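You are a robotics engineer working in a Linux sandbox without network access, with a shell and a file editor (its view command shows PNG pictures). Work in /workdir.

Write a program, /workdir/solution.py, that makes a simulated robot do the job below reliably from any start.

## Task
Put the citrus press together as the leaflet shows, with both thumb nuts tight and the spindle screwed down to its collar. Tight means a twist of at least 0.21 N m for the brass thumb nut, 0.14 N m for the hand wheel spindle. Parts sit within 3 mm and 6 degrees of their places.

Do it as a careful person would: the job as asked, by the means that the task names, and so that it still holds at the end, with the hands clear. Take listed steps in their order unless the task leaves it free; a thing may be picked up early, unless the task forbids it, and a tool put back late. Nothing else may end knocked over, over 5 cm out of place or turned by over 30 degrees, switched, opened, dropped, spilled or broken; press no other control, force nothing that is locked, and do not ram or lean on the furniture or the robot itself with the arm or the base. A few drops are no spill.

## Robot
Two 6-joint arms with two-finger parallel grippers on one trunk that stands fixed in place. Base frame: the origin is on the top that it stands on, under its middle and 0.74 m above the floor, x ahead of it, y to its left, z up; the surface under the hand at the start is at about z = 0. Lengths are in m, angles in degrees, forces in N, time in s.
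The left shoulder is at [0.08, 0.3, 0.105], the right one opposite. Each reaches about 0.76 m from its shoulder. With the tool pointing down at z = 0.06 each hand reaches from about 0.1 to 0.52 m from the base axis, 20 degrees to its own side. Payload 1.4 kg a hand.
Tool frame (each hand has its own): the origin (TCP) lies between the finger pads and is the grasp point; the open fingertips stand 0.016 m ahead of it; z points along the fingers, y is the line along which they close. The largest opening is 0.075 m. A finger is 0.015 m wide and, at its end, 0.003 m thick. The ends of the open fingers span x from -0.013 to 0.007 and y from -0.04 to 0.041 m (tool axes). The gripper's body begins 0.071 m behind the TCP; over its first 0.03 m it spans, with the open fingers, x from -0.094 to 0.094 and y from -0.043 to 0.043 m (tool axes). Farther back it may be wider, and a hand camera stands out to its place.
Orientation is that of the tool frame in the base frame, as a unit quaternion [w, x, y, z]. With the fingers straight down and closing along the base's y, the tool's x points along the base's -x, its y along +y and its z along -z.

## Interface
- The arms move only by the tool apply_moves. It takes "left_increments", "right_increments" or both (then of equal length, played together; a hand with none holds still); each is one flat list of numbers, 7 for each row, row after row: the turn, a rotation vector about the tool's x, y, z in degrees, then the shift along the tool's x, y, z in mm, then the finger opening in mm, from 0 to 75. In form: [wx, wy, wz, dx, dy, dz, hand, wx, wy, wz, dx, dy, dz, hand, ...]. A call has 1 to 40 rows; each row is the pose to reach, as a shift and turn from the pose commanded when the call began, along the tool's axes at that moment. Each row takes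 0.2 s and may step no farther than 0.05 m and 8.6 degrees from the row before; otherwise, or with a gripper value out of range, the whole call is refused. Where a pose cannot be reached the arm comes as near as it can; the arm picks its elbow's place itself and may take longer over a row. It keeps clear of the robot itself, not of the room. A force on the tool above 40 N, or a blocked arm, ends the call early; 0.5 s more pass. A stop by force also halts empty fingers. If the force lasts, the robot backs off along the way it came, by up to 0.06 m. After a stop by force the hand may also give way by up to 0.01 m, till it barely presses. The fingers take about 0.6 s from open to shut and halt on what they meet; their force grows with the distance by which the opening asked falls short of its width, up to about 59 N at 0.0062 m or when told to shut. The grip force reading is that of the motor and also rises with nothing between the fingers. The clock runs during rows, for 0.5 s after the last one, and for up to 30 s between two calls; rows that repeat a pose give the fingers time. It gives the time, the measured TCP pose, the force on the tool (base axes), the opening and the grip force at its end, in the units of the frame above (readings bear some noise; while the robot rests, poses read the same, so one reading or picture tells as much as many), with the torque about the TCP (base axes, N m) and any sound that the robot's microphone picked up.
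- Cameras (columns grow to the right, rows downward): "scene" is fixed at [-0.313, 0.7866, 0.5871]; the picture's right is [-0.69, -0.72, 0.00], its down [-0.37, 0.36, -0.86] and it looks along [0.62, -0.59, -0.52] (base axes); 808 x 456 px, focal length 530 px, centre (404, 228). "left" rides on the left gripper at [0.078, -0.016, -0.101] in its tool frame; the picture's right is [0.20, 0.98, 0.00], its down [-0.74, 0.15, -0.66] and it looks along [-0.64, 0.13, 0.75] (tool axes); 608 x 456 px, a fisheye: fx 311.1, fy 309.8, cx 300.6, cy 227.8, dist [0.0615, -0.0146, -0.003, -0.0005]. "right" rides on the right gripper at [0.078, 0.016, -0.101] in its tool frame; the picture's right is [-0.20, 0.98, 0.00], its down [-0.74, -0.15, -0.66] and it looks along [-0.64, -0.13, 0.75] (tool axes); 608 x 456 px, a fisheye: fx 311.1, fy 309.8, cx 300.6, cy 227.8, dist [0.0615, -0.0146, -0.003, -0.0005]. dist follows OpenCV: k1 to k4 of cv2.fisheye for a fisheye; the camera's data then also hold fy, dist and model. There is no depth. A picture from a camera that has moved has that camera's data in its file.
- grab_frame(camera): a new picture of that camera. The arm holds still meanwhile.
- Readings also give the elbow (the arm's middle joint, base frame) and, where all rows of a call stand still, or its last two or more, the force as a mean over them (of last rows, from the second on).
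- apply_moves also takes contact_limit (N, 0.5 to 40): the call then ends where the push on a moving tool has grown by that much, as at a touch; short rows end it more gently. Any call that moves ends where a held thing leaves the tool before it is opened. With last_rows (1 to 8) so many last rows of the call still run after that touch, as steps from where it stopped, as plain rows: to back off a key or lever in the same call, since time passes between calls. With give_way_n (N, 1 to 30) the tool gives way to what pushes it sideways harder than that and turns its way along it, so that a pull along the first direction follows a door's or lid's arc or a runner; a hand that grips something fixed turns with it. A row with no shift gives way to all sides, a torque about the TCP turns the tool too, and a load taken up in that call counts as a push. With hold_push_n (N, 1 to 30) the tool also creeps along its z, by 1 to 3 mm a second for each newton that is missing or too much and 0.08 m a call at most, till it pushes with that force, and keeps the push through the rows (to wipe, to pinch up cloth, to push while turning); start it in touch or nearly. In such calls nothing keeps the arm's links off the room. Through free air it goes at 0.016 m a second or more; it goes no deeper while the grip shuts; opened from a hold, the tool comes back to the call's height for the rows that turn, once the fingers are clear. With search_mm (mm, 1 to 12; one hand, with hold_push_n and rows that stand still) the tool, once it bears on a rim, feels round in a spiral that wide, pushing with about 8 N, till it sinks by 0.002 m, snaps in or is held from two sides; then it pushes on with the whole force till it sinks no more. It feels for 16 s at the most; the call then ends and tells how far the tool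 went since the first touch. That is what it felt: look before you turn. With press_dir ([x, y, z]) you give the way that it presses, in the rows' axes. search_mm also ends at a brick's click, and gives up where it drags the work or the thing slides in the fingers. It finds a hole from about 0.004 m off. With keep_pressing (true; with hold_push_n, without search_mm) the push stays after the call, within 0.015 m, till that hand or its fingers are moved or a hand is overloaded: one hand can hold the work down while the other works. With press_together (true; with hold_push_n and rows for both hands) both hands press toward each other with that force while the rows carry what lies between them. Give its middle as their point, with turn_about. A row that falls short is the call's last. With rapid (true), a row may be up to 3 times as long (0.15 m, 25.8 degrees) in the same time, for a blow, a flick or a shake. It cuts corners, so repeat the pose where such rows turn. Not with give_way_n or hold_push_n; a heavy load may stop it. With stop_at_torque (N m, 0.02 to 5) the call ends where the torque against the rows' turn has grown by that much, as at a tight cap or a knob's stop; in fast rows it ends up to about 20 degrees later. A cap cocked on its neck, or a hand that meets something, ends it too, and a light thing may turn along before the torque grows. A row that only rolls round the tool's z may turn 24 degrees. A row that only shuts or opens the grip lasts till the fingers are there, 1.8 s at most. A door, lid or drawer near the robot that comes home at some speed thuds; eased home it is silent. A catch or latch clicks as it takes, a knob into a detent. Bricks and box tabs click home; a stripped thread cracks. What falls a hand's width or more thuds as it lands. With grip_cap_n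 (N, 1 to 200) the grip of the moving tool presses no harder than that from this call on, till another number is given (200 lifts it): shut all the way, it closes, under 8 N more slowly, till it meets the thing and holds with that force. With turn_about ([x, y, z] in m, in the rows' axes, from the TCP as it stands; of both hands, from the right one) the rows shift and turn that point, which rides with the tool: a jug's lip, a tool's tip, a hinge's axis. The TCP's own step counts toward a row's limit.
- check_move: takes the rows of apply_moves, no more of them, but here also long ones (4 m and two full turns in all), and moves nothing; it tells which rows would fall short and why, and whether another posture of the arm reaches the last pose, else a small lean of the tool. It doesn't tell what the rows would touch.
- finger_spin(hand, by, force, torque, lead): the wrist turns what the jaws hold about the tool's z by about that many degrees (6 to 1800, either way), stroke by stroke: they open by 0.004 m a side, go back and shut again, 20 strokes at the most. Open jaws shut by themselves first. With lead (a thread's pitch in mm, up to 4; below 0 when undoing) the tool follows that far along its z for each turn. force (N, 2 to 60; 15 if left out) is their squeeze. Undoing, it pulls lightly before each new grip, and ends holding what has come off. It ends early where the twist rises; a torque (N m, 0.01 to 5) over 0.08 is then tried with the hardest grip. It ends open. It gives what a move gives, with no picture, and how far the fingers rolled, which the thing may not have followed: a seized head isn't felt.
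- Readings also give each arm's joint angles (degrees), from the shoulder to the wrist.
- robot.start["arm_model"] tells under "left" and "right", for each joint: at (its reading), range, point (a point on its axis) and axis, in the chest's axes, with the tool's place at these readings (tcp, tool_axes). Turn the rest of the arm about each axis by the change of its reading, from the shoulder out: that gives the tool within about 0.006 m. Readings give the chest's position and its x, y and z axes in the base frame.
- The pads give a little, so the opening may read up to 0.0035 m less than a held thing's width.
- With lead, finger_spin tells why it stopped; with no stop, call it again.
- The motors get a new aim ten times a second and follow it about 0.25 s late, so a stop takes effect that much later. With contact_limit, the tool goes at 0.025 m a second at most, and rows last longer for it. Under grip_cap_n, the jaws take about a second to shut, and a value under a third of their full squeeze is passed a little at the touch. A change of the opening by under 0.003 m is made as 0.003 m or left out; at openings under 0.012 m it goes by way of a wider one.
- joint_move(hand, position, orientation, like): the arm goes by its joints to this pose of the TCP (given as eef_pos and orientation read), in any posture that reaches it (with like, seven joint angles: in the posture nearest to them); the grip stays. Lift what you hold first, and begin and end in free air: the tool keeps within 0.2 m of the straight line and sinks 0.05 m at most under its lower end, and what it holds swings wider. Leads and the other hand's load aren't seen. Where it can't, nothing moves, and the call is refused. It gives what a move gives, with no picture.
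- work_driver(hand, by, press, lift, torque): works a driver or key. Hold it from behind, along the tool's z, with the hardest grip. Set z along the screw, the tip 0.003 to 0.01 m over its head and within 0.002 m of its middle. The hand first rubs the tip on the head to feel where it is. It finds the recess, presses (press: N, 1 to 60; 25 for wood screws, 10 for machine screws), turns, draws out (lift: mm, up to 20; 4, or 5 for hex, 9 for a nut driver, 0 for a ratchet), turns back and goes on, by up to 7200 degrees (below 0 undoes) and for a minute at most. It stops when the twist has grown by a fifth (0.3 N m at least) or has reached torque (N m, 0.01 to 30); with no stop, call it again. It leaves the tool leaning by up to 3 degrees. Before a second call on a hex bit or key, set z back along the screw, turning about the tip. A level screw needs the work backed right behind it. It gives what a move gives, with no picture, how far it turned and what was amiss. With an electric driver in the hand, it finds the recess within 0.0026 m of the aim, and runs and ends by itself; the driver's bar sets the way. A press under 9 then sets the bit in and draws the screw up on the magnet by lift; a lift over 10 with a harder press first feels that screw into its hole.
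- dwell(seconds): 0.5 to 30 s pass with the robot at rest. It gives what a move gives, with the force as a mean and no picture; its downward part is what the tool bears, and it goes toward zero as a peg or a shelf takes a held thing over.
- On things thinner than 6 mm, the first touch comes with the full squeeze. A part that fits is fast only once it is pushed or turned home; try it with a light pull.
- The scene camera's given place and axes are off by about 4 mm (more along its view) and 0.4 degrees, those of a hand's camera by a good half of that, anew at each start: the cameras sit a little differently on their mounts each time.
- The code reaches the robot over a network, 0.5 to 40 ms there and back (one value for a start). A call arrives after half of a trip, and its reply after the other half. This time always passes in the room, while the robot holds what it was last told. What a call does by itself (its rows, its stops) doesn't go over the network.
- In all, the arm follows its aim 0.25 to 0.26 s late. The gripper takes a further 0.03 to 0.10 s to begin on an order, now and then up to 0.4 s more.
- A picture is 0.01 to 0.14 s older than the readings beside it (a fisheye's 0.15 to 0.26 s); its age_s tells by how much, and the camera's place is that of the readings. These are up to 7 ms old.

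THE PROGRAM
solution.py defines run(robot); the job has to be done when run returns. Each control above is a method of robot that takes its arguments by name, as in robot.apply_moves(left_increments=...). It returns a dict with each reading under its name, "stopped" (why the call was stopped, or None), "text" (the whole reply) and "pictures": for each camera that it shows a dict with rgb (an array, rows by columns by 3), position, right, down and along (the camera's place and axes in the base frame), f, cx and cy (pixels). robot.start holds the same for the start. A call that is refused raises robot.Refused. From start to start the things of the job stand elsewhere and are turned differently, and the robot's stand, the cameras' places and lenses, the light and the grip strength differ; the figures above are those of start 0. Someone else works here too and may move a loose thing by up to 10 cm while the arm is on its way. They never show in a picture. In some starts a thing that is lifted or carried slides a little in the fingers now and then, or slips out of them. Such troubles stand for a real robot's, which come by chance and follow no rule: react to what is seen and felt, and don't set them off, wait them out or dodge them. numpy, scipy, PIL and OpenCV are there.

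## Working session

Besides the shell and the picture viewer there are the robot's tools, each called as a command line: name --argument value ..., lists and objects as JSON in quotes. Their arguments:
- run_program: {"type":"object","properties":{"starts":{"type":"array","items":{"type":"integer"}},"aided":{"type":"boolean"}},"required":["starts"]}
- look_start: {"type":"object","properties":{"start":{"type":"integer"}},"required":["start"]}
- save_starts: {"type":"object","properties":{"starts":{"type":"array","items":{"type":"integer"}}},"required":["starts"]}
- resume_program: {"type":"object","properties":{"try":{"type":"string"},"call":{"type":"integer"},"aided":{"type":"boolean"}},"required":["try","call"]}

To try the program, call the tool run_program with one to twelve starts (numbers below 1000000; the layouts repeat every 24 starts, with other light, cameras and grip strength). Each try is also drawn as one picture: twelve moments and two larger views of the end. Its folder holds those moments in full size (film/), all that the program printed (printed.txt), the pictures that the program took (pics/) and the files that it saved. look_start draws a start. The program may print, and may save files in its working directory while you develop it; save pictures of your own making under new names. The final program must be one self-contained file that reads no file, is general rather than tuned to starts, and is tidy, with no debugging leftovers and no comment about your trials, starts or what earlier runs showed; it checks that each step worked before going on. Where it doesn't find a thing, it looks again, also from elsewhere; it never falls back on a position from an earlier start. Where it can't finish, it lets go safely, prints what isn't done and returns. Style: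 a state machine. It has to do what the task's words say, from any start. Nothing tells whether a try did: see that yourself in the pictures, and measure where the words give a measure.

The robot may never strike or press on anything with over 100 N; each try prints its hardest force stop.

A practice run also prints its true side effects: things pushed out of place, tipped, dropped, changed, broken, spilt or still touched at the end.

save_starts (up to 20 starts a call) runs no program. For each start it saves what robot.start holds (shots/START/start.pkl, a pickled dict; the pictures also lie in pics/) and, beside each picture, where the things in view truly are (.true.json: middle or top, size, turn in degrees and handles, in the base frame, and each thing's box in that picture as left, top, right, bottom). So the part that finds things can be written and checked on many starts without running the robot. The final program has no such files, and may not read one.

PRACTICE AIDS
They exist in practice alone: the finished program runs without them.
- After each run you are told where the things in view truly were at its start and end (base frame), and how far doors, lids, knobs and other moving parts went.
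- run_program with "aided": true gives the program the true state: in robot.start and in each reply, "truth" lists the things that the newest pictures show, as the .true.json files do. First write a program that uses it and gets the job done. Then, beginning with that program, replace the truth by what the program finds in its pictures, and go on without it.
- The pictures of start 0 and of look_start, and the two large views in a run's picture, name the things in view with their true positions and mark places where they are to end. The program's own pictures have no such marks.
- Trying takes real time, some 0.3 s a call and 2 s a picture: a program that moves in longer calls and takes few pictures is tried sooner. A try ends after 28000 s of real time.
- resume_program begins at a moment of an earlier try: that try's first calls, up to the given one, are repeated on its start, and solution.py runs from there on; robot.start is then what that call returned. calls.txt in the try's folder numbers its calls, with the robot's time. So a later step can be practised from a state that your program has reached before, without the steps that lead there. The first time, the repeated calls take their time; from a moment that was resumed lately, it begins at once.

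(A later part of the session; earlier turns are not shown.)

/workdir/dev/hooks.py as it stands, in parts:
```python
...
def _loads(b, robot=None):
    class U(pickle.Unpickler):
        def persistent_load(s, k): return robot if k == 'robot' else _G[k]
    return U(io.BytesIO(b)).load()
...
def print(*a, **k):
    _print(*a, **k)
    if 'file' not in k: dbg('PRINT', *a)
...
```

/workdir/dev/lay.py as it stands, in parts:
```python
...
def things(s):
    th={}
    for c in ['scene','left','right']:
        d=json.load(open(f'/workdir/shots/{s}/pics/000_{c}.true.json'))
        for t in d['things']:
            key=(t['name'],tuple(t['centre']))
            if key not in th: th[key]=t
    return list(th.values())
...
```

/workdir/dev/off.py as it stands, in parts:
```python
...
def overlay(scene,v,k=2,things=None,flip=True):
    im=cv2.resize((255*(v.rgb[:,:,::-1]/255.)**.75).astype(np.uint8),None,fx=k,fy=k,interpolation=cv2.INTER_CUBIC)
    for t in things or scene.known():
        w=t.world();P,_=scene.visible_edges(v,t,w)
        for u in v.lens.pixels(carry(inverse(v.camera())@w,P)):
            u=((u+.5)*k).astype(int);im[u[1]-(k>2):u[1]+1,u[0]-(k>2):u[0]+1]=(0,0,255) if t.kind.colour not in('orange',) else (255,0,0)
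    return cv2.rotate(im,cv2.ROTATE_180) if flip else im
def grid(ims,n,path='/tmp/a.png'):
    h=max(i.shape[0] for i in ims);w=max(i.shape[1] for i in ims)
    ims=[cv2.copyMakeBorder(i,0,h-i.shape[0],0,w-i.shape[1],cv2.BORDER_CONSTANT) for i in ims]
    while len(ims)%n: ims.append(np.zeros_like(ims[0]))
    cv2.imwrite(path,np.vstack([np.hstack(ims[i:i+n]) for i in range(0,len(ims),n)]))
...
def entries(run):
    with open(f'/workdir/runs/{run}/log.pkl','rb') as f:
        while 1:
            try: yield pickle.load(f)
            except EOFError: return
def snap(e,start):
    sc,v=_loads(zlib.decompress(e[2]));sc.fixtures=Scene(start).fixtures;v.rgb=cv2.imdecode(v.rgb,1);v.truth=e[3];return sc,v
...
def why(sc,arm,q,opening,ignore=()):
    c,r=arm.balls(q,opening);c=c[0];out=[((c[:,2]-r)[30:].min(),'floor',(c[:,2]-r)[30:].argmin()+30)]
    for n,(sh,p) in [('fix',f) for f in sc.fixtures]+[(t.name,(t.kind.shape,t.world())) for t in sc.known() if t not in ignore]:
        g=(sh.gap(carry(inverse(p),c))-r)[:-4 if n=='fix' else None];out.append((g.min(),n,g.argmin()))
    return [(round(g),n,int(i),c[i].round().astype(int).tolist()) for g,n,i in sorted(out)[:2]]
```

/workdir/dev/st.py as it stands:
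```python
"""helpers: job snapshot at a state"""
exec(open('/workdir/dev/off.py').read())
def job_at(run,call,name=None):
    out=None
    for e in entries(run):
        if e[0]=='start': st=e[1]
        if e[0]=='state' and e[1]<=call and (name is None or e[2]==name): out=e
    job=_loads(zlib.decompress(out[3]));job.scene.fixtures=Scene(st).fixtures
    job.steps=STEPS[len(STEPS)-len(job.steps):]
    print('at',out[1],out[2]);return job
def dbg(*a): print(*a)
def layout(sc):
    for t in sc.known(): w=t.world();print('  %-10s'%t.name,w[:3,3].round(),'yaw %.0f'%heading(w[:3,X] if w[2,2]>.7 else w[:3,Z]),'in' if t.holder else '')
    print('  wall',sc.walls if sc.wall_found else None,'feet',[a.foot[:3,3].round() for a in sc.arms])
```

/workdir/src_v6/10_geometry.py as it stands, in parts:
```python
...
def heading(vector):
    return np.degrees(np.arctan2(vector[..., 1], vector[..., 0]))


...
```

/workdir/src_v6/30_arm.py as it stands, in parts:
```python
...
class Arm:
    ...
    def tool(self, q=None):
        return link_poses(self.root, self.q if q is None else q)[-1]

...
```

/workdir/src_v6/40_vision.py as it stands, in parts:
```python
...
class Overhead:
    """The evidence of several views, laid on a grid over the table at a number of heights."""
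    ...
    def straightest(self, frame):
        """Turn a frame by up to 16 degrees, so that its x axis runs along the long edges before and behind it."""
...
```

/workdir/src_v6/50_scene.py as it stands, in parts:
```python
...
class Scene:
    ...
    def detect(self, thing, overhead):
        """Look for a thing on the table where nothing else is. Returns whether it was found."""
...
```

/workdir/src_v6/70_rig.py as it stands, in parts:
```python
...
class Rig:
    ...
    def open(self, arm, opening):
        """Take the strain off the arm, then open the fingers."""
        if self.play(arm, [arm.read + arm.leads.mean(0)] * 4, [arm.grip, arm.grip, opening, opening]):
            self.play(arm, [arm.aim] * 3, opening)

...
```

run_program --starts '[12,13,14,15,16,17,18,19,20,21,22,23]' --aided true

```text
start 12: the program ran to its end; ended at 1598 s after 576 calls; force stops 0; side effects: none; picture: runs/017_start12/film.png
truly, at the start (base frame, m): press base middle [0.367, 0.198, 0.121], turned -5.0 degrees; steel juice cup middle [0.15, 0.412, 0.025], turned -147.0 degrees; yellow pulp sieve middle [0.133, 0.509, 0.013], turned -104.0 degrees; funnel cradle middle [0.33, 0.564, 0.006], turned -74.0 degrees; press funnel middle [0.167, -0.02, 0.022], turned 143.0 degrees; orange reamer cone middle [0.327, -0.003, 0.021], turned -88.0 degrees; press dome middle [0.432, -0.151, 0.029], turned 42.0 degrees; green yoke middle [0.449, 0.498, 0.007], turned -87.0 degrees; long black sleeve middle [0.425, 0.089, 0.055], turned -89.0 degrees; long black sleeve middle [0.427, 0.037, 0.055], turned -89.0 degrees; hand wheel spindle middle [0.218, -0.139, 0.016], turned 87.0 degrees; brass thumb nut middle [0.322, 0.425, 0.008], turned -66.0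 degrees; brass thumb nut middle [0.251, 0.342, 0.008], turned -119.0 degrees; beech peg board middle [0.427, 0.027, 0.025], turned -89.0 degrees; leaflet middle [0.589, 0.556, 0.133], turned -89.0 degrees
truly, at the end (base frame, m): press base middle [0.367, 0.198, 0.121], turned -5.0 degrees; steel juice cup middle [0.366, 0.197, 0.043], turned -25.0 degrees; yellow pulp sieve middle [0.366, 0.198, 0.067], turned -162.0 degrees; funnel cradle middle [0.367, 0.197, 0.118], turned 175.0 degrees; press funnel middle [0.367, 0.198, 0.118], turned -115.0 degrees; press dome middle [0.366, 0.198, 0.159], turned 89.0 degrees; green yoke middle [0.366, 0.198, 0.221], turned 175.0 degrees; long black sleeve middle [0.439, 0.191, 0.169], turned -117.0 degrees; long black sleeve middle [0.295, 0.204, 0.169], turned -140.0 degrees; hand wheel spindle middle [0.366, 0.198, 0.229], turned -151.0 degrees; brass thumb nut middle [0.438, 0.192, 0.236], turned -101.0 degrees; brass thumb nut middle [0.295, 0.204, 0.236], turned -79.0 degrees
The press is put together.
time 1598 cpu 67 left []

start 13: the program ran to its end; ended at 1607 s after 566 calls; force stops 0; side effects: none; picture: runs/017_start13/film.png
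truly, at the start (base frame, m): press base middle [0.27, 0.122, 0.121], turned -91.0 degrees; steel juice cup middle [0.264, 0.296, 0.025], turned 30.0 degrees; yellow pulp sieve middle [0.168, 0.388, 0.013], turned 4.0 degrees; funnel cradle middle [0.277, 0.499, 0.006], turned -94.0 degrees; press funnel middle [0.248, -0.096, 0.022], turned -163.0 degrees; orange reamer cone middle [0.034, -0.117, 0.021], turned -149.0 degrees; press dome middle [0.345, -0.259, 0.029], turned -106.0 degrees; green yoke middle [0.375, 0.452, 0.007], turned 90.0 degrees; long black sleeve middle [0.425, -0.01, 0.055], turned -67.0 degrees; long black sleeve middle [0.445, -0.058, 0.055], turned -67.0 degrees; hand wheel spindle middle [0.13, 0.047, 0.016], turned 127.0 degrees; brass thumb nut middle [0.396, 0.094, 0.008], turned -158.0 degrees; brass thumb nut middle [0.248, -0.303, 0.008], turned -48.0 degrees; leaflet middle [0.546, 0.431, 0.133], turned -90.0 degrees; beech peg board middle [0.449, -0.067, 0.025], turned -67.0 degrees
truly, at the end (base frame, m): press base middle [0.269, 0.122, 0.121], turned -91.0 degrees; steel juice cup middle [0.271, 0.121, 0.043], turned -98.0 degrees; yellow pulp sieve middle [0.27, 0.121, 0.067], turned -40.0 degrees; funnel cradle middle [0.269, 0.122, 0.118], turned 89.0 degrees; press funnel middle [0.268, 0.123, 0.118], turned 157.0 degrees; press dome middle [0.267, 0.121, 0.159], turned -116.0 degrees; green yoke middle [0.269, 0.122, 0.221], turned 89.0 degrees; long black sleeve middle [0.27, 0.193, 0.169], turned -24.0 degrees; long black sleeve middle [0.268, 0.049, 0.169], turned -83.0 degrees; hand wheel spindle middle [0.269, 0.122, 0.229], turned -73.0 degrees; brass thumb nut middle [0.268, 0.05, 0.236], turned -14.0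 degrees; leaflet middle [0.546, 0.431, 0.133], turned -90.0 degrees
Looking again for the sieve.
The press is put together.
time 1607 cpu 70 left []

start 14: the program ran to its end; ended at 623 s after 175 calls; force stops 0; side effects: none; picture: runs/017_start14/film.png
truly, at the start (base frame, m): press base middle [0.321, 0.262, 0.121], turned -89.0 degrees; steel juice cup middle [0.145, 0.377, 0.025], turned -153.0 degrees; yellow pulp sieve middle [0.479, 0.269, 0.013], turned 26.0 degrees; funnel cradle middle [0.104, 0.529, 0.006], turned -54.0 degrees; press funnel middle [0.182, 0.147, 0.022], turned 20.0 degrees; orange reamer cone middle [0.061, 0.126, 0.021], turned 119.0 degrees; press dome middle [0.305, 0.093, 0.029], turned 115.0 degrees; green yoke middle [0.364, 0.592, 0.007], turned 97.0 degrees; long black sleeve middle [0.442, 0.087, 0.055], turned -107.0 degrees; long black sleeve middle [0.427, 0.037, 0.055], turned -107.0 degrees; hand wheel spindle middle [0.494, -0.049, 0.016], turned 29.0 degrees; brass thumb nut middle [0.292, 0.449, 0.008], turned -54.0 degrees; beech peg board middle [0.424, 0.027, 0.025], turned -107.0 degrees; leaflet middle [0.541, 0.598, 0.133], turned -100.0 degrees
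truly, at the end (base frame, m): press base middle [0.321, 0.262, 0.121], turned -89.0 degrees; steel juice cup middle [0.145, 0.377, 0.025], turned -153.0 degrees; yellow pulp sieve middle [0.479, 0.269, 0.013], turned 26.0 degrees; funnel cradle middle [0.104, 0.529, 0.006], turned -54.0 degrees; press funnel middle [0.182, 0.147, 0.022], turned 20.0 degrees; orange reamer cone middle [0.061, 0.126, 0.021], turned 119.0 degrees; press dome middle [0.305, 0.093, 0.029], turned 115.0 degrees; green yoke middle [0.364, 0.592, 0.007], turned 97.0 degrees; long black sleeve middle [0.442, 0.087, 0.055], turned -107.0 degrees; long black sleeve middle [0.427, 0.037, 0.055], turned -107.0 degrees; hand wheel spindle middle [0.494, -0.049, 0.016], turned 29.0 degrees; brass thumb nut middle [0.292, 0.449, 0.008], turned -54.0 degrees; brass thumb nut middle [0.225, -0.134, 0.008], turned 42.0 degrees; beech peg board middle [0.424, 0.027, 0.025], turned -107.0 degrees; leaflet middle [0.541, 0.598, 0.133], turned -100.0 degrees
The right arm finds no free way to draw in.
The right arm finds no free way to draw in.
The right arm finds no free way to draw in.
The right arm finds no free way to draw in.
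The right arm finds no free way to draw in.
Looking again for the cup.
The right arm finds no free way to draw in.
Looking again for the cup.
The right arm finds no free way to draw in.
The right arm finds no free way to draw in.
Looking again for the cup.
The right arm finds no free way to draw in.
The right arm finds no free way to draw in.
The right arm finds no free way to draw in.
search: the cup is not to be found
The right arm finds no free way to draw in.
The right arm finds no free way to draw in.
The right arm finds no free way to draw in.
search: the cup is not to be found
The right arm finds no free way to draw in.
The right arm finds no free way to draw in.
The right arm finds no free way to draw in.
search: the cup is not to be found
The right arm finds no free way to draw in.
The right arm finds no free way to draw in.
The right arm finds no free way to draw in.
search: the cup is not to be found
The right arm finds no free way to draw in.
The right arm finds no free way to draw in.
The right arm finds no free way to draw in.
search: the cup is not to be found
The right arm finds no free way to draw in.
Not done: cup, sieve, cradle, funnel, cone, dome, sleeve, sleeve, yoke, nut, nut, spindle
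time 624 cpu 227 left ['cup', 'sieve']

start 15: the program ran to its end; ended at 1579 s after 597 calls; force stops 0; side effects: none; picture: runs/017_start15/film.png
truly, at the start (base frame, m): press base middle [0.41, 0.134, 0.121], turned 79.0 degrees; steel juice cup middle [0.327, 0.319, 0.025], turned 12.0 degrees; yellow pulp sieve middle [0.276, 0.219, 0.013], turned 87.0 degrees; funnel cradle middle [0.182, 0.446, 0.006], turned -110.0 degrees; press funnel middle [0.175, 0.146, 0.022], turned 11.0 degrees; orange reamer cone middle [0.182, 0.048, 0.021], turned -172.0 degrees; green yoke middle [0.411, 0.504, 0.007], turned 101.0 degrees; long black sleeve middle [0.376, -0.065, 0.055], turned -64.0 degrees; long black sleeve middle [0.399, -0.112, 0.055], turned -64.0 degrees; hand wheel spindle middle [0.451, -0.217, 0.016], turned -86.0 degrees; brass thumb nut middle [0.258, 0.119, 0.008], turned -72.0 degrees; brass thumb nut middle [0.257, -0.219, 0.008], turned -174.0 degrees; beech peg board middle [0.404, -0.121, 0.025], turned -64.0 degrees; leaflet middle [0.589, 0.47, 0.133], turned -90.0 degrees
truly, at the end (base frame, m): press base middle [0.41, 0.134, 0.121], turned 78.0 degrees; steel juice cup middle [0.41, 0.134, 0.043], turned -60.0 degrees; yellow pulp sieve middle [0.411, 0.133, 0.067], turned 82.0 degrees; funnel cradle middle [0.41, 0.133, 0.118], turned 78.0 degrees; press funnel middle [0.411, 0.134, 0.118], turned -36.0 degrees; press dome middle [0.412, 0.132, 0.159], turned -140.0 degrees; green yoke middle [0.411, 0.134, 0.221], turned 78.0 degrees; long black sleeve middle [0.424, 0.204, 0.169], turned -4.0 degrees; long black sleeve middle [0.395, 0.063, 0.169], turned -19.0 degrees; hand wheel spindle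 middle [0.411, 0.134, 0.229], turned -14.0 degrees; brass thumb nut middle [0.424, 0.204, 0.236], turned -87.0 degrees; brass thumb nut middle [0.395, 0.063, 0.236], turned -88.0 degrees
The press is put together.
time 1580 cpu 72 left []

start 16: the program ran to its end; ended at 1730 s after 654 calls; force stops 0; side effects: none; picture: runs/017_start16/film.png
truly, at the start (base frame, m): press base middle [0.372, 0.021, 0.121], turned 6.0 degrees; steel juice cup middle [0.292, 0.231, 0.025], turned -84.0 degrees; yellow pulp sieve middle [0.181, 0.264, 0.013], turned -138.0 degrees; funnel cradle middle [0.315, 0.376, 0.006], turned -114.0 degrees; press funnel middle [0.144, 0.009, 0.022], turned 76.0 degrees; orange reamer cone middle [0.44, -0.404, 0.021], turned -118.0 degrees; press dome middle [0.174, -0.244, 0.029], turned -95.0 degrees; green yoke middle [0.433, 0.281, 0.007], turned 85.0 degrees; long black sleeve middle [0.347, -0.162, 0.055], turned -90.0 degrees; long black sleeve middle [0.348, -0.214, 0.055], turned -90.0 degrees; hand wheel spindle middle [0.398, -0.168, 0.021], turned 170.0 degrees; brass thumb nut middle [0.23, -0.037, 0.008], turned -20.0 degrees; brass thumb nut middle [0.505, -0.079, 0.008], turned -178.0 degrees; beech peg board middle [0.348, -0.224, 0.025], turned -90.0 degrees; leaflet middle [0.577, 0.365, 0.133], turned -90.0 degrees
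truly, at the end (base frame, m): press base middle [0.372, 0.02, 0.121], turned 5.0 degrees; steel juice cup middle [0.371, 0.02, 0.043], turned 159.0 degrees; yellow pulp sieve middle [0.371, 0.019, 0.067], turned 129.0 degrees; funnel cradle middle [0.372, 0.021, 0.118], turned -175.0 degrees; press funnel middle [0.371, 0.021, 0.118], turned -51.0 degrees; press dome middle [0.37, 0.021, 0.159], turned -60.0 degrees; green yoke middle [0.372, 0.02, 0.221], turned 5.0 degrees; long black sleeve middle [0.301, 0.014, 0.169], turned -48.0 degrees; long black sleeve middle [0.443, 0.027, 0.169], turned -116.0 degrees; hand wheel spindle middle [0.372, 0.02, 0.229], turned -122.0 degrees; brass thumb nut middle [0.444, 0.027, 0.236], turned -40.0 degrees; brass thumb nut middle [0.3, 0.013, 0.236], turned 162.0 degrees; beech peg board middle [0.346, -0.223, 0.025], turned -89.0 degrees
Looking again for the cradle.
grasp: the right arm was stopped (stopped in row 7 (right hand): the held thing left the tool; the commanded pose is now the measured one)
Looking again for the spindle.
Looking again for the spindle.
Looking again for the spindle.
The press is put together.
time 1730 cpu 87 left []

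start 17: the program ran to its end; ended at 658 s after 293 calls; force stops 0; side effects: none; picture: runs/017_start17/film.png
truly, at the start (base frame, m): press base middle [0.47, 0.178, 0.121], turned 122.0 degrees; steel juice cup middle [0.449, 0.483, 0.025], turned -4.0 degrees; yellow pulp sieve middle [0.394, 0.347, 0.013], turned 67.0 degrees; funnel cradle middle [0.575, 0.391, 0.006], turned -110.0 degrees; press funnel middle [0.245, 0.148, 0.022], turned 43.0 degrees; orange reamer cone middle [0.507, -0.036, 0.021], turned -59.0 degrees; press dome middle [0.156, 0.034, 0.029], turned -86.0 degrees; green yoke middle [0.669, 0.284, 0.007], turned 52.0 degrees; long black sleeve middle [0.296, -0.053, 0.055], turned -148.0 degrees; long black sleeve middle [0.252, -0.08, 0.055], turned -148.0 degrees; hand wheel spindle middle [0.113, -0.11, 0.016], turned -69.0 degrees; brass thumb nut middle [0.372, 0.08, 0.008], turned 102.0 degrees; brass thumb nut middle [0.329, 0.257, 0.008], turned -11.0 degrees; beech peg board middle [0.243, -0.085, 0.025], turned -148.0 degrees
truly, at the end (base frame, m): press base middle [0.47, 0.178, 0.121], turned 122.0 degrees; steel juice cup middle [0.471, 0.178, 0.043], turned -32.0 degrees; yellow pulp sieve middle [0.471, 0.178, 0.067], turned 83.0 degrees; funnel cradle middle [0.471, 0.177, 0.118], turned -58.0 degrees; press funnel middle [0.47, 0.177, 0.118], turned -10.0 degrees; press dome middle [0.47, 0.177, 0.159], turned 21.0 degrees; green yoke middle [0.669, 0.284, 0.007], turned 52.0 degrees; long black sleeve middle [0.508, 0.117, 0.169], turned -178.0 degrees; long black sleeve middle [0.432, 0.239, 0.169], turned -163.0 degrees; hand wheel spindle middle [0.113, -0.11, 0.016], turned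 -69.0 degrees; brass thumb nut middle [0.372, 0.08, 0.008], turned 102.0 degrees; brass thumb nut middle [0.329, 0.257, 0.008], turned -11.0 degrees; beech peg board middle [0.243, -0.084, 0.025], turned -148.0 degrees
The right arm finds no free way to draw in.
The right arm finds no free way to draw in.
The right arm finds no free way to draw in.
Looking again for the yoke.
Looking again for the yoke.
Looking again for the yoke.
Looking again for the yoke.
Looking again for the yoke.
Looking again for the yoke.
Looking again for the yoke.
Looking again for the yoke.
Not done: yoke, nut, nut, spindle
time 658 cpu 153 left ['yoke', 'nut']

start 18: the program ran to its end; ended at 2085 s after 785 calls; force stops 0; side effects: none; picture: runs/017_start18/film.png
truly, at the start (base frame, m): press base middle [0.225, 0.169, 0.121], turned -178.0 degrees; steel juice cup middle [0.51, 0.209, 0.025], turned 90.0 degrees; yellow pulp sieve middle [0.407, 0.272, 0.013], turned -19.0 degrees; funnel cradle middle [0.231, 0.45, 0.006], turned -65.0 degrees; press funnel middle [0.175, -0.004, 0.022], turned -88.0 degrees; orange reamer cone middle [0.213, -0.162, 0.021], turned -98.0 degrees; press dome middle [0.329, -0.151, 0.029], turned -175.0 degrees; green yoke middle [0.408, 0.485, 0.007], turned -93.0 degrees; long black sleeve middle [0.464, 0.001, 0.055], turned -103.0 degrees; long black sleeve middle [0.452, -0.05, 0.055], turned -103.0 degrees; hand wheel spindle middle [0.496, -0.107, 0.021], turned 180.0 degrees; brass thumb nut middle [0.288, -0.239, 0.008], turned 176.0 degrees; brass thumb nut middle [0.339, 0.012, 0.008], turned -20.0 degrees; beech peg board middle [0.449, -0.06, 0.025], turned -103.0 degrees; leaflet middle [0.58, 0.479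, 0.133], turned -94.0 degrees
truly, at the end (base frame, m): press base middle [0.225, 0.169, 0.121], turned -178.0 degrees; steel juice cup middle [0.225, 0.168, 0.043], turned -47.0 degrees; yellow pulp sieve middle [0.225, 0.169, 0.067], turned -39.0 degrees; funnel cradle middle [0.225, 0.169, 0.118], turned -177.0 degrees; press funnel middle [0.225, 0.17, 0.118], turned -8.0 degrees; press dome middle [0.224, 0.169, 0.159], turned -165.0 degrees; green yoke middle [0.224, 0.169, 0.221], turned -178.0 degrees; long black sleeve middle [0.153, 0.165, 0.169], turned 4.0 degrees; long black sleeve middle [0.296, 0.172, 0.169], turned -118.0 degrees; hand wheel spindle middle [0.224, 0.169, 0.229], turned -95.0 degrees; brass thumb nut middle [0.153, 0.166, 0.236], turned 179.0 degrees; brass thumb nut middle [0.297, 0.171, 0.236], turned -50.0 degrees; leaflet middle [0.58, 0.479, 0.133], turned -94.0 degrees
grasp: the left arm was stopped (stopped in row 6 (left hand): the held thing left the tool; the commanded pose is now the measured one)
Looking again for the cup.
grasp: the fingers have not closed on the dome as they should
Looking again for the dome.
Looking again for the yoke.
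screw: the right arm was stopped (right hand out of reach, approached as far as the arm can: row 18 (row 18: the arm would meet the other arm; short by 0.001 m and 4.0 degrees))
recover: the right arm was stopped (right hand out of reach, approached as far as the arm can: row 1 (row 1: the arm would meet the other arm; short by 0.016 m and 2.0 degrees))
screw: the right arm was stopped (right hand out of reach, approached as far as the arm can: row 15 (row 15: the arm would meet the other arm; short by 0.0 m and 3.0 degrees))
recover: the right arm was stopped (right hand out of reach, approached as far as the arm can: row 1 (row 1: the arm would meet the other arm; short by 0.004 m and 0.0 degrees))
Looking again for the spindle.
lower: the spindle does not go down
lower: the spindle does not go down
The press is put together.
time 2085 cpu 101 left []

start 19: the program ran to its end; ended at 1664 s after 620 calls; force stops 0; side effects: none; picture: runs/017_start19/film.png
truly, at the start (base frame, m): press base middle [0.392, -0.045, 0.121], turned -164.0 degrees; yellow pulp sieve middle [0.206, 0.091, 0.013], turned -112.0 degrees; funnel cradle middle [0.32, 0.284, 0.006], turned -93.0 degrees; press funnel middle [0.168, -0.057, 0.022], turned -2.0 degrees; orange reamer cone middle [0.14, -0.166, 0.021], turned 8.0 degrees; press dome middle [0.318, -0.209, 0.029], turned -71.0 degrees; green yoke middle [0.401, 0.204, 0.007], turned -91.0 degrees; long black sleeve middle [0.408, -0.235, 0.055], turned -93.0 degrees; long black sleeve middle [0.405, -0.287, 0.055], turned -93.0 degrees; hand wheel spindle middle [0.212, -0.309, 0.016], turned 174.0 degrees; brass thumb nut middle [0.228, -0.142, 0.008], turned 8.0 degrees; brass thumb nut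 middle [0.506, -0.165, 0.008], turned -38.0 degrees; beech peg board middle [0.405, -0.297, 0.025], turned -93.0 degrees; leaflet middle [0.553, 0.286, 0.133], turned -85.0 degrees; gold top knob middle [0.42, 0.645, 0.022], turned 90.0 degrees; green tasting glass middle [0.33, 0.675, 0.033], turned 90.0 degrees
truly, at the end (base frame, m): press base middle [0.392, -0.045, 0.121], turned -164.0 degrees; steel juice cup middle [0.392, -0.046, 0.043], turned 4.0 degrees; yellow pulp sieve middle [0.392, -0.047, 0.067], turned -149.0 degrees; funnel cradle middle [0.392, -0.046, 0.118], turned -164.0 degrees; press funnel middle [0.392, -0.046, 0.118], turned -20.0 degrees; press dome middle [0.393, -0.045, 0.159], turned -1.0 degrees; green yoke middle [0.392, -0.045, 0.221], turned -164.0 degrees; long black sleeve middle [0.462, -0.026, 0.169], turned 1.0 degrees; long black sleeve middle [0.323, -0.066, 0.169], turned 9.0 degrees; hand wheel spindle middle [0.392, -0.045, 0.229], turned -118.0 degrees; brass thumb nut middle [0.323, -0.065, 0.236], turned 74.0 degrees; brass thumb nut middle [0.462, -0.026, 0.236], turned -19.0 degrees; beech peg board middle [0.402, -0.298, 0.025], turned -92.0 degrees; leaflet middle [0.553, 0.286, 0.133], turned -85.0 degrees
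screw: the fingers have lost the nut
screw: the fingers have lost the nut
The press is put together.
time 1664 cpu 70 left []

start 20: the program ran to its end; ended at 664 s after 338 calls; force stops 0; side effects: none; picture: runs/017_start20/film.png
truly, at the start (base frame, m): press base middle [0.315, 0.271, 0.121], turned -90.0 degrees; steel juice cup middle [0.293, 0.553, 0.025], turned 171.0 degrees; yellow pulp sieve middle [0.16, 0.27, 0.013], turned 11.0 degrees; funnel cradle middle [0.074, 0.508, 0.006], turned -13.0 degrees; press funnel middle [0.14, 0.124, 0.022], turned -175.0 degrees; orange reamer cone middle [0.36, -0.176, 0.021], turned 28.0 degrees; press dome middle [0.354, -0.081, 0.029], turned -87.0 degrees; green yoke middle [0.44, 0.458, 0.007], turned 85.0 degrees; long black sleeve middle [0.497, 0.166, 0.055], turned -109.0 degrees; long black sleeve middle [0.48, 0.117, 0.055], turned -109.0 degrees; hand wheel spindle middle [0.335, 0.063, 0.016], turned -81.0 degrees; brass thumb nut middle [0.234, 0.02, 0.008], turned 0.0 degrees; brass thumb nut middle [0.439, 0.286, 0.008], turned -71.0 degrees; beech peg board middle [0.476, 0.107, 0.025], turned -109.0 degrees; leaflet middle [0.596, 0.565, 0.133], turned -89.0 degrees
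truly, at the end (base frame, m): press base middle [0.315, 0.271, 0.121], turned -90.0 degrees; steel juice cup middle [0.314, 0.271, 0.043], turned 88.0 degrees; yellow pulp sieve middle [0.315, 0.272, 0.067], turned -18.0 degrees; funnel cradle middle [0.314, 0.271, 0.118], turned -90.0 degrees; press funnel middle [0.313, 0.271, 0.118], turned 167.0 degrees; press dome middle [0.312, 0.272, 0.159], turned -19.0 degrees; green yoke middle [0.306, -0.065, 0.007], turned 176.0 degrees; long black sleeve middle [0.314, 0.199, 0.169], turned -134.0 degrees; long black sleeve middle [0.315, 0.343, 0.169], turned -143.0 degrees; hand wheel spindle middle [0.335, 0.063, 0.016], turned -81.0 degrees; brass thumb nut middle [0.234, 0.02, 0.008], turned 0.0 degrees; brass thumb nut middle [0.439, 0.286, 0.008], turned -71.0 degrees
deliver: the left hand finds no way there for the yoke
deliver: the left hand finds no way there for the yoke
deliver: the left hand finds no way there for the yoke
deliver: the left hand finds no way there for the yoke
deliver: the left hand finds no way there for the yoke
deliver: the left hand finds no way there for the yoke
deliver: the left hand finds no way there for the yoke
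deliver: the left hand finds no way there for the yoke
Not done: yoke, nut, nut, spindle
time 664 cpu 66 left ['yoke', 'nut']

start 21: the program ran to its end; ended at 1654 s after 617 calls; force stops 0; side effects: none; picture: runs/017_start21/film.png
truly, at the start (base frame, m): press base middle [0.283, 0.064, 0.121], turned 93.0 degrees; steel juice cup middle [0.405, 0.038, 0.025], turned -66.0 degrees; yellow pulp sieve middle [0.14, 0.173, 0.013], turned -10.0 degrees; funnel cradle middle [0.224, 0.384, 0.006], turned 41.0 degrees; press funnel middle [0.374, -0.303, 0.022], turned -141.0 degrees; orange reamer cone middle [0.255, -0.335, 0.021], turned -138.0 degrees; press dome middle [0.253, -0.456, 0.029], turned -113.0 degrees; green yoke middle [0.404, 0.239, 0.007], turned 80.0 degrees; long black sleeve middle [0.551, -0.134, 0.055], turned -111.0 degrees; long black sleeve middle [0.532, -0.183, 0.055], turned -111.0 degrees; hand wheel spindle middle [0.344, -0.199, 0.016], turned -14.0 degrees; brass thumb nut middle [0.43, -0.425, 0.008], turned -167.0 degrees; brass thumb nut middle [0.259, -0.088, 0.008], turned -15.0 degrees; beech peg board middle [0.529, -0.192, 0.025], turned -111.0 degrees; leaflet middle [0.585, 0.329, 0.133], turned -91.0 degrees; gold top knob middle [0.42, 0.645, 0.022], turned 90.0 degrees
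truly, at the end (base frame, m): press base middle [0.282, 0.064, 0.121], turned 93.0 degrees; steel juice cup middle [0.283, 0.063, 0.043], turned 4.0 degrees; yellow pulp sieve middle [0.282, 0.063, 0.067], turned 158.0 degrees; funnel cradle middle [0.282, 0.064, 0.118], turned -87.0 degrees; press funnel middle [0.282, 0.064, 0.118], turned -91.0 degrees; orange reamer cone middle [0.282, 0.064, 0.147], turned -126.0 degrees; press dome middle [0.283, 0.065, 0.159], turned 10.0 degrees; green yoke middle [0.282, 0.064, 0.221], turned 93.0 degrees; long black sleeve middle [0.278, 0.136, 0.169], turned 8.0 degrees; long black sleeve middle [0.286, -0.008, 0.169], turned -117.0 degrees; hand wheel spindle middle [0.282, 0.064, 0.229], turned 163.0 degrees; brass thumb nut middle [0.286, -0.008, 0.236], turned -38.0 degrees; brass thumb nut middle [0.279, 0.136, 0.236], turned -50.0 degrees; blue tasting glass middle [0.23, 0.675, 0.033], turned 90.0 degrees
reach: the fingers do not get round the cup
line_up: the cradle does not show where it should in the hand
release: the right arm cannot reach there
recover: the right arm cannot reach there
The press is put together.
time 1654 cpu 73 left []

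start 22: the program ran to its end; ended at 1097 s after 470 calls; force stops 1, the hardest at 40 N; side effects: none; picture: runs/017_start22/film.png
truly, at the start (base frame, m): press base middle [0.237, 0.174, 0.121], turned -180.0 degrees; steel juice cup middle [0.494, 0.089, 0.025], turned -140.0 degrees; yellow pulp sieve middle [0.179, 0.435, 0.013], turned 149.0 degrees; funnel cradle middle [0.329, 0.367, 0.006], turned -81.0 degrees; press funnel middle [0.27, -0.05, 0.022], turned 104.0 degrees; orange reamer cone middle [0.093, -0.071, 0.021], turned 8.0 degrees; press dome middle [0.343, -0.257, 0.029], turned -179.0 degrees; green yoke middle [0.421, 0.455, 0.007], turned -94.0 degrees; long black sleeve middle [0.363, 0.033, 0.055], turned -77.0 degrees; long black sleeve middle [0.375, -0.018, 0.055], turned -77.0 degrees; hand wheel spindle middle [0.241, -0.269, 0.016], turned -58.0 degrees; brass thumb nut middle [0.252, 0.063, 0.008], turned 33.0 degrees; brass thumb nut middle [0.425, -0.217, 0.008], turned -103.0 degrees; leaflet middle [0.572, 0.505, 0.133], turned -89.0 degrees; beech peg board middle [0.377, -0.028, 0.025], turned -77.0 degrees
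truly, at the end (base frame, m): press base middle [0.235, 0.169, 0.121], turned -177.0 degrees; steel juice cup middle [0.233, 0.169, 0.043], turned -137.0 degrees; yellow pulp sieve middle [0.234, 0.169, 0.067], turned 10.0 degrees; funnel cradle middle [0.234, 0.168, 0.118], turned -177.0 degrees; press funnel middle [0.233, 0.168, 0.118], turned 159.0 degrees; press dome middle [0.232, 0.169, 0.159], turned -77.0 degrees; green yoke middle [0.235, 0.17, 0.221], turned -176.0 degrees; long black sleeve middle [0.163, 0.165, 0.169], turned -4.0 degrees; long black sleeve middle [0.306, 0.173, 0.169], turned -124.0 degrees; hand wheel spindle middle [0.241, -0.269, 0.016], turned -58.0 degrees; brass thumb nut middle [0.307, 0.173, 0.236], turned 1.0 degrees; brass thumb nut middle [0.163, 0.165, 0.242], turned 32.0 degrees; leaflet middle [0.572, 0.505, 0.133], turned -89.0 degrees
screw: the fingers have lost the nut
recover: the right arm was stopped (right hand out of reach, approached as far as the arm can: row 3 (row 3: the arm would meet the other arm; short by 0.007 m and 0.0 degrees))
screw: the right arm was stopped (right hand out of reach, approached as far as the arm can: row 18 (row 18: the arm would meet the other arm; short by 0.001 m and 4.0 degrees))
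recover: the right arm was stopped (right hand out of reach, approached as far as the arm can: row 1 (row 1: the arm would meet the other arm; short by 0.023 m and 6.0 degrees))
screw: the fingers have lost the nut
recover: the right arm was stopped (stopped in row 4 (right hand): the force on the tool passed its limit at 40 N (the readings are from after the stop) (forearm on the other arm); the commanded pose is now the measured one)
screw: the fingers have lost the nut
take_up: the nut does not show on its thread
recover: the left arm cannot reach there
Not done: nut, spindle
time 1097 cpu 57 left ['nut', 'spindle']

start 23: the program ran to its end; ended at 1588 s after 576 calls; force stops 0; side effects: none; picture: runs/017_start23/film.png
truly, at the start (base frame, m): press base middle [0.317, 0.191, 0.121], turned 11.0 degrees; steel juice cup middle [0.077, 0.477, 0.025], turned 32.0 degrees; yellow pulp sieve middle [0.185, 0.369, 0.013], turned 57.0 degrees; funnel cradle middle [0.317, 0.452, 0.006], turned -84.0 degrees; orange reamer cone middle [0.16, -0.171, 0.021], turned -4.0 degrees; press dome middle [0.414, -0.158, 0.029], turned -37.0 degrees; green yoke middle [0.405, 0.464, 0.007], turned -91.0 degrees; long black sleeve middle [0.394, 0.067, 0.055], turned -112.0 degrees; long black sleeve middle [0.374, 0.019, 0.055], turned -112.0 degrees; hand wheel spindle middle [0.129, -0.073, 0.016], turned -83.0 degrees; brass thumb nut middle [0.327, -0.153, 0.008], turned -59.0 degrees; brass thumb nut middle [0.51, -0.038, 0.008], turned 84.0 degrees; leaflet middle [0.586, 0.499, 0.133], turned -89.0 degrees; beech peg board middle [0.37, 0.01, 0.025], turned -112.0 degrees
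truly, at the end (base frame, m): press base middle [0.317, 0.192, 0.121], turned 11.0 degrees; steel juice cup middle [0.316, 0.193, 0.043], turned -45.0 degrees; yellow pulp sieve middle [0.317, 0.191, 0.067], turned -67.0 degrees; funnel cradle middle [0.317, 0.192, 0.118], turned -169.0 degrees; press funnel middle [0.317, 0.192, 0.118], turned 118.0 degrees; orange reamer cone middle [0.317, 0.191, 0.147], turned 127.0 degrees; press dome middle [0.316, 0.192, 0.159], turned -48.0 degrees; green yoke middle [0.317, 0.192, 0.221], turned -169.0 degrees; long black sleeve middle [0.246, 0.178, 0.169], turned -146.0 degrees; long black sleeve middle [0.387, 0.205, 0.169], turned -154.0 degrees; hand wheel spindle middle [0.317, 0.192, 0.229], turned -149.0 degrees; brass thumb nut middle [0.388, 0.206, 0.236], turned -11.0 degrees; brass thumb nut middle [0.246, 0.178, 0.236], turned 111.0 degrees
The press is put together.
time 1588 cpu 69 left []
```

```bash
cd /workdir && grep -v "    see " runs/017_start14/dbg.txt | head -30; cat dev/see.py; cat > /tmp/q.py <<'EOF'
exec(open('/workdir/dev/st.py').read())
job=job_at('017_start14',60,'find_parts');sc=job.scene;layout(sc)
for a in sc.arms: print(a.name,a.q,a.tool()[:3,3],why(sc,a,a.q,a.opening))
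EOF
python3 /tmp/q.py
```

```text
[0 0s] get_up cpu 1
[4 8s] find_base cpu 1
[22 40s] PRINT The right arm finds no free way to draw in.
[22 40s] find_parts cpu 8
[22 40s] PRINT The right arm finds no free way to draw in.
[29 65s] PRINT The right arm finds no free way to draw in.
[36 89s] PRINT The right arm finds no free way to draw in.
[43 112s] PRINT The right arm finds no free way to draw in.
[50 144s] choose cpu 45
[50 144s] PRINT Looking again for the cup.
[50 144s] search cpu 51
[50 144s] PRINT The right arm finds no free way to draw in.
[57 181s] choose cpu 58
[57 181s] PRINT Looking again for the cup.
[57 181s] search cpu 63
[57 181s] PRINT The right arm finds no free way to draw in.
[64 210s] PRINT The right arm finds no free way to draw in.
[70 226s] choose cpu 76
[70 226s] PRINT Looking again for the cup.
[70 226s] search cpu 81
[70 226s] PRINT The right arm finds no free way to draw in.
[77 247s] PRINT The right arm finds no free way to draw in.
[84 271s] PRINT The right arm finds no free way to draw in.
[91 299s] PRINT search: the cup is not to be found
[91 299s] recover cpu 102
[91 299s] choose cpu 102
[91 299s] search cpu 102
[91 299s] PRINT The right arm finds no free way to draw in.
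[98 323s] PRINT The right arm finds no free way to draw in.
[105 347s] PRINT The right arm finds no free way to draw in.
"""see.py RUN call[:zoom] ... -> /tmp/a.png : pictures with the scene (after measuring) drawn in"""
exec(open('/workdir/dev/off.py').read())
run=sys.argv[1];want={int(a.split(':')[0]):a.split(':')[1:] for a in sys.argv[2:]};ims=[]
for e in entries(run):
    if e[0]=='start': st=e[1]
    if e[0]=='view' and e[1] in want:
        sc,v=snap(e,st);o=sc.measure(v);z=want[e[1]]
        print(e[1],v.arm.name,{t.name:(round(float(s.agreement),2),s.count) for t,s in o.items()})
        if z:
            th=[t for t in sc.known() if t.name.startswith(z[0])];held=[t for t in th if isinstance(t.holder,Arm)]
            u=[v.lens.pixels(carry(inverse(v.camera())@t.world(),[t.kind.shape.middle]))[0] for t in held or th]
            u=min(u,key=lambda u:length(u-v.lens.centre));k=int(z[1]) if len(z)>1 else 4
            im=overlay(sc,v,k,flip=False);x,y=(u*k).astype(int);x=np.clip(x,300,im.shape[1]-300);y=np.clip(y,225,im.shape[0]-225)
            im=cv2.rotate(im[y-225:y+225,x-300:x+300],cv2.ROTATE_180)
        else: im=overlay(sc,v,1)
        ims.append(cv2.putText(im.copy(),str(e[1]),(5,20),0,.6,(0,255,255),2))
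grid(ims,2 if len(ims)>1 else 1)
at 22 find_parts
  base       [312. 259.  -0.] yaw 90 
  leaflet    [465. 571.   0.] yaw -144 
  wall [[  0.57  -0.82   0.   -94.75]] feet [array([ 60., 300.,  -0.]), array([  60., -300.,   -0.])]
left [ 35.87 -39.7   93.37  72.5   -1.99  -1.57] [207.9  403.5  325.76] [(10, 'fix', 45, [65, 311, 501]), (12, 'base', 53, [-3, 258, 219])]
right [ 42.59  -2.08  73.79  76.18  29.45 111.42] [224.58  17.28 343.18] [(-5, 'fix', 50, [69, -283, 415]), (12, 'base', 54, [66, -291, 203])]
```

```bash
cd /workdir && cat > /tmp/q.py <<'EOF'
exec(open('/workdir/dev/st.py').read())
job=job_at('017_start14',60,'find_parts');sc=job.scene
V=job.lookout.views
for v in V: v.rgb=cv2.imdecode(v.rgb,1)
print(len(V))
grid([cv2.resize(overlay(sc,v,1),None,fx=.7,fy=.7) for v in V[:9]],3)
EOF
python3 /tmp/q.py; cat dev/det.py
```

```text
at 22 find_parts
8
exec(open('/workdir/dev/off.py').read())
def errs(sc,T):
    tb=true_pose([t for t in T if t['name']=='press base'][0]);d=sc.base.pose[:3,3]-tb[:3,3];out={}
    for th in sc.things:
        if th.pose is None: out[th]=None;continue
        c=carry(th.world(),[th.kind.shape.middle])[0]-d
        e=[c-np.array(t['centre'])*1000 for t in T if NAMES.get(t['name']) is th.kind]
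        out[th]=min(e,key=length) if e else np.full(3,np.nan)
    return out
def short(th): return th.name[:4]
if __name__=='__main__':
  for run in sys.argv[1:]:
    sc,V,T,st=views_of(run);t=time.time()
    sc.detect_base(V[:16]);sc.calibrate(V[16:]);oh=Overhead(sc,V);sc.detect_wall(oh);oh=Overhead(sc,V)
    for th in sc.things[2:]:
        if th.kind is SLEEVE:
            b=sc.things[2]
            if b.pose is not None: sc.try_out(th,[(0.2,b.pose@PEGS[sc.all(SLEEVE).index(th)],[1,1,0,2,2,.5])],V)
        else: sc.detect(th,oh)
    e=errs(sc,T)
    print(run,round(time.time()-t),heading(sc.walls[0,:3]).round(),' '.join(f"{short(th)}:{'NONE' if x is None else '%.2f/%.0f'%(th.agreement,length(x[:2]))}" for th,x in e.items()))
```

View /tmp/a.png

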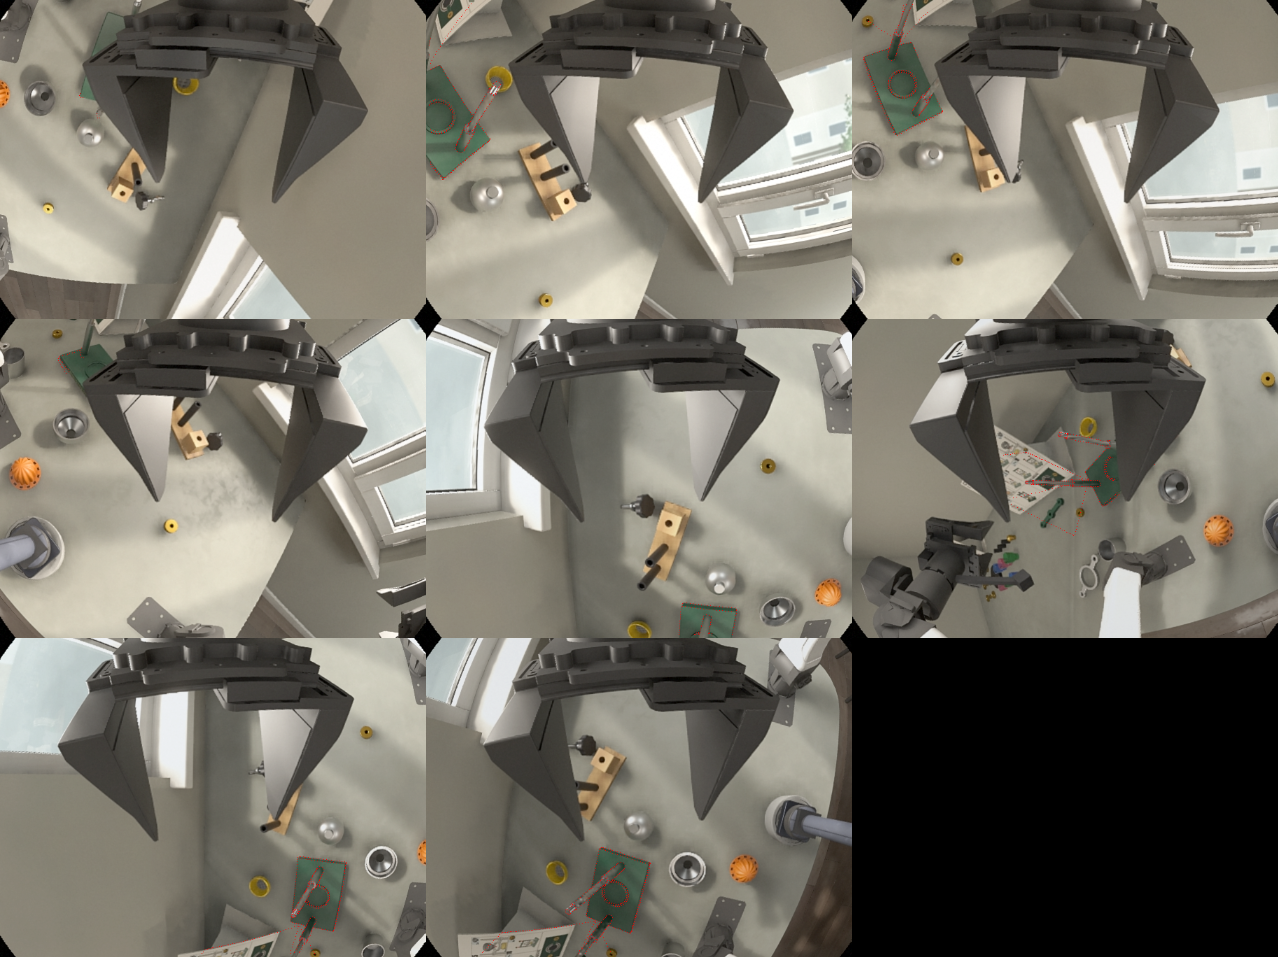

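```bash
cd /workdir && cat > /tmp/q.py <<'EOF'
exec(open('/workdir/dev/st.py').read())
import glob,os
for run in sorted(glob.glob('/workdir/runs/01[57]_start*'),key=lambda r:int(r.split('start')[1])):
    run=os.path.basename(run);T={};job=None
    for e in entries(run):
        if e[0]=='start': st=e[1];T.update({t['name']:t for t in st['truth']})
        if e[0]=='view': T.update({t['name']:t for t in e[3] or []})
        if e[0]=='state' and e[2]=='find_parts': job=_loads(zlib.decompress(e[3]));break
    sc=job.scene;lf=sc.things[1];t=T.get('leaflet');w=sc.walls[0]
    print(run,len(job.lookout.views),'agr %.2f'%lf.agreement,lf.pose[:2,3].round(),'%.0f'%heading(lf.pose[:3,0]),t and (np.array(t['centre'][:2])*1000,t['yaw']),'wall %.0f'%heading(w[:3]),'feet',[round(w[3]-w[:3]@a.foot[:3,3]) for a in sc.arms],'base',round(w[3]-w[:3]@sc.base.pose[:3,3]))
EOF
python3 /tmp/q.py
```

```text
015_start0 14 agr 0.61 [597. 398.] -94 (array([585., 399.]), -93.0) wall -0 feet [643, 643] base 388
015_start1 14 agr 0.70 [588. 464.] -90 (array([587., 456.]), -91.0) wall 1 feet [637, 647] base 264
015_start2 14 agr 0.63 [579. 353.] -90 (array([569., 351.]), -91.0) wall -0 feet [625, 625] base 424
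015_start3 14 agr 0.69 [591. 170.] -90 (array([589., 170.]), -90.0) wall -2 feet [640, 625] base 367
015_start4 14 agr 0.50 [850. 222.] -134 (array([858., 222.]), -135.0) wall -45 feet [720, 296] base 427
015_start5 14 agr 0.61 [823. 191.] -136 (array([808., 186.]), -137.0) wall -45 feet [723, 298] base 230
015_start6 14 agr 0.61 [564. 428.] -92 (array([564., 422.]), -93.0) wall 0 feet [610, 610] base 356
015_start7 14 agr 0.66 [585. 356.] -90 (array([587., 355.]), -90.0) wall -1 feet [630, 625] base 383
015_start8 14 agr 0.59 [567. 503.] -88 (array([561., 502.]), -88.0) wall 0 feet [613, 613] base 297
015_start9 14 agr 0.65 [775. 153.] -130 (array([767., 161.]), -130.0) wall -45 feet [719, 299] base 352
015_start10 14 agr 0.71 [585. 131.] -94 (array([579., 132.]), -95.0) wall -1 feet [632, 627] base 342
015_start11 14 agr 0.48 [591. 575.] -92 (array([591., 576.]), -91.0) wall 0 feet [637, 637] base 463
017_start12 14 agr 0.56 [591. 563.] -90 (array([589., 556.]), -89.0) wall -0 feet [637, 637] base 337
017_start13 14 agr 0.67 [552. 434.] -90 (array([546., 431.]), -90.0) wall -4 feet [587, 546] base 364
017_start14 8 agr 0.47 [465. 571.] -144 (array([541., 598.]), -100.0) wall -55 feet [117, -375] base -61
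017_start15 14 agr 0.62 [594. 479.] -90 (array([589., 470.]), -90.0) wall -0 feet [640, 640] base 283
017_start16 14 agr 0.65 [588. 368.] -90 (array([577., 365.]), -90.0) wall -0 feet [634, 634] base 314
017_start17 14 agr 0.55 [787. 194.] -136 (array([802., 193.]), -136.0) wall -48 feet [667, 218] base 311
017_start18 14 agr 0.58 [561. 479.] -92 (array([580., 479.]), -94.0) wall 0 feet [607, 607] base 454
017_start19 14 agr 0.65 [549. 298.] -84 (array([553., 286.]), -85.0) wall 1 feet [595, 605] base 269
017_start20 14 agr 0.46 [591. 578.] -88 (array([596., 565.]), -89.0) wall 0 feet [637, 637] base 387
017_start21 14 agr 0.66 [600. 329.] -92 (array([585., 329.]), -91.0) wall 1 feet [646, 652] base 415
017_start22 14 agr 0.55 [576. 506.] -88 (array([572., 505.]), -89.0) wall 0 feet [622, 622] base 441
017_start23 14 agr 0.59 [579. 506.] -88 (array([586., 499.]), -89.0) wall 0 feet [625, 625] base 374
```

```bash
cd /workdir && cat > /tmp/q.py <<'EOF'
exec(open('/workdir/dev/st.py').read())
import glob,os
for run in sys.argv[1:]:
    V=[];job=None
    for e in entries(run):
        if e[0]=='start': st=e[1]
        if e[0]=='view': V.append(snap(e,st)[1])
        if e[0]=='state' and e[2]=='choose': job=_loads(zlib.decompress(e[3]));break
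    sc=job.scene;sc.fixtures=Scene(st).fixtures;lf=sc.things[1];w0=sc.walls[0]
    for v in V: v.arm=sc.arms[v.arm.side<0];v.lens=v.arm.lens
    lf.pose=None;sc.wall_found=False;oh=Overhead(sc,V);ok=sc.detect(lf,oh)
    if not ok: print(run,'none');continue
    oh=Overhead(sc,V);fr=oh.straightest(lf.pose)
    rows, columns = np.nonzero(np.abs(oh.grain[0]) > 0.05)
    xy, grain = oh.low + oh.CELL * np.c_[columns, rows] - fr[:2, 3], oh.grain[0, rows, columns]
    al=-(grain * np.exp(-2j * np.radians(heading(fr[:3, X])))).real
    lines, edges = np.histogram(xy @ fr[:2, Y], np.arange(-900, 300, 4), weights=al);lines=np.convolve(lines,[1,2,1],'same');c=edges[1:]-2
    n=fr[:3,Y];o=n@fr[:3,3]-n@sc.arms[1].foot[:3,3]
    b=np.argmax(lines*(c>60));f=np.argmax(lines*(c<-300))
    print(run,len(V),'agr %.2f'%lf.agreement,lf.pose[:2,3].round(),'%.0f'%heading(lf.pose[:3,0]),'was %.1f %.0f'%(heading(w0[:3]),w0[3]-w0[:3]@sc.arms[1].foot[:3,3]),'now %.1f %.0f'%(heading(n),o+106),'back line %.0f (%.0f) front %.0f (%.0f)'%(c[b]+o,lines[b],c[f]+o,lines[f]),flush=True)
EOF
(python3 /tmp/q.py 015_start{4,5,9,11,3} 017_start{12,13} > /tmp/o1.txt &); python3 /tmp/q.py 017_start{14,17,18,19,20,21,22}; sleep 3; cat /tmp/o1.txt
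```

```text
017_start14 20 agr 0.74 [535. 595.] -100 was -55.0 -375 now -0.0 581 back line 633 (457) front -171 (618)
017_start17 20 agr 0.52 [793. 194.] -136 was -48.5 218 now -45.5 268 back line 260 (569) front -528 (572)
017_start18 38 agr 0.61 [573. 476.] -94 was 0.0 607 now -0.0 619 back line 631 (604) front -173 (935)
017_start19 20 agr 0.63 [552. 298.] -84 was 1.0 605 now -0.0 598 back line 646 (410) front -170 (669)
017_start20 20 agr 0.54 [597. 572.] -90 was 0.0 637 now -0.0 643 back line 643 (381) front -173 (614)
017_start21 20 agr 0.58 [600. 335.] -92 was 0.5 652 now 0.0 646 back line 658 (361) front -158 (508)
017_start22 20 agr 0.62 [579. 503.] -90 was 0.0 622 now -0.0 625 back line 649 (428) front -163 (488)
015_start4 20 agr 0.56 [856. 222.] -134 was -45.0 296 now -45.0 300 back line 296 (536) front -516 (888)
015_start5 20 agr 0.52 [820. 191.] -136 was -45.0 298 now -45.0 296 back line 308 (760) front -508 (729)
015_start9 20 agr 0.60 [778. 150.] -130 was -44.5 299 now -45.0 296 back line 320 (460) front -500 (615)
015_start11 26 agr 0.67 [591. 581.] -90 was 0.0 637 now -0.5 629 back line 633 (583) front -175 (726)
015_start3 20 agr 0.62 [591. 173.] -90 was -1.5 625 now -0.0 637 back line 649 (346) front -167 (866)
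017_start12 20 agr 0.61 [585. 566.] -88 was -0.0 637 now 0.0 631 back line 639 (385) front -173 (495)
017_start13 20 agr 0.68 [549. 434.] -90 was -4.0 546 now -0.0 595 back line 571 (508) front -213 (383)
```

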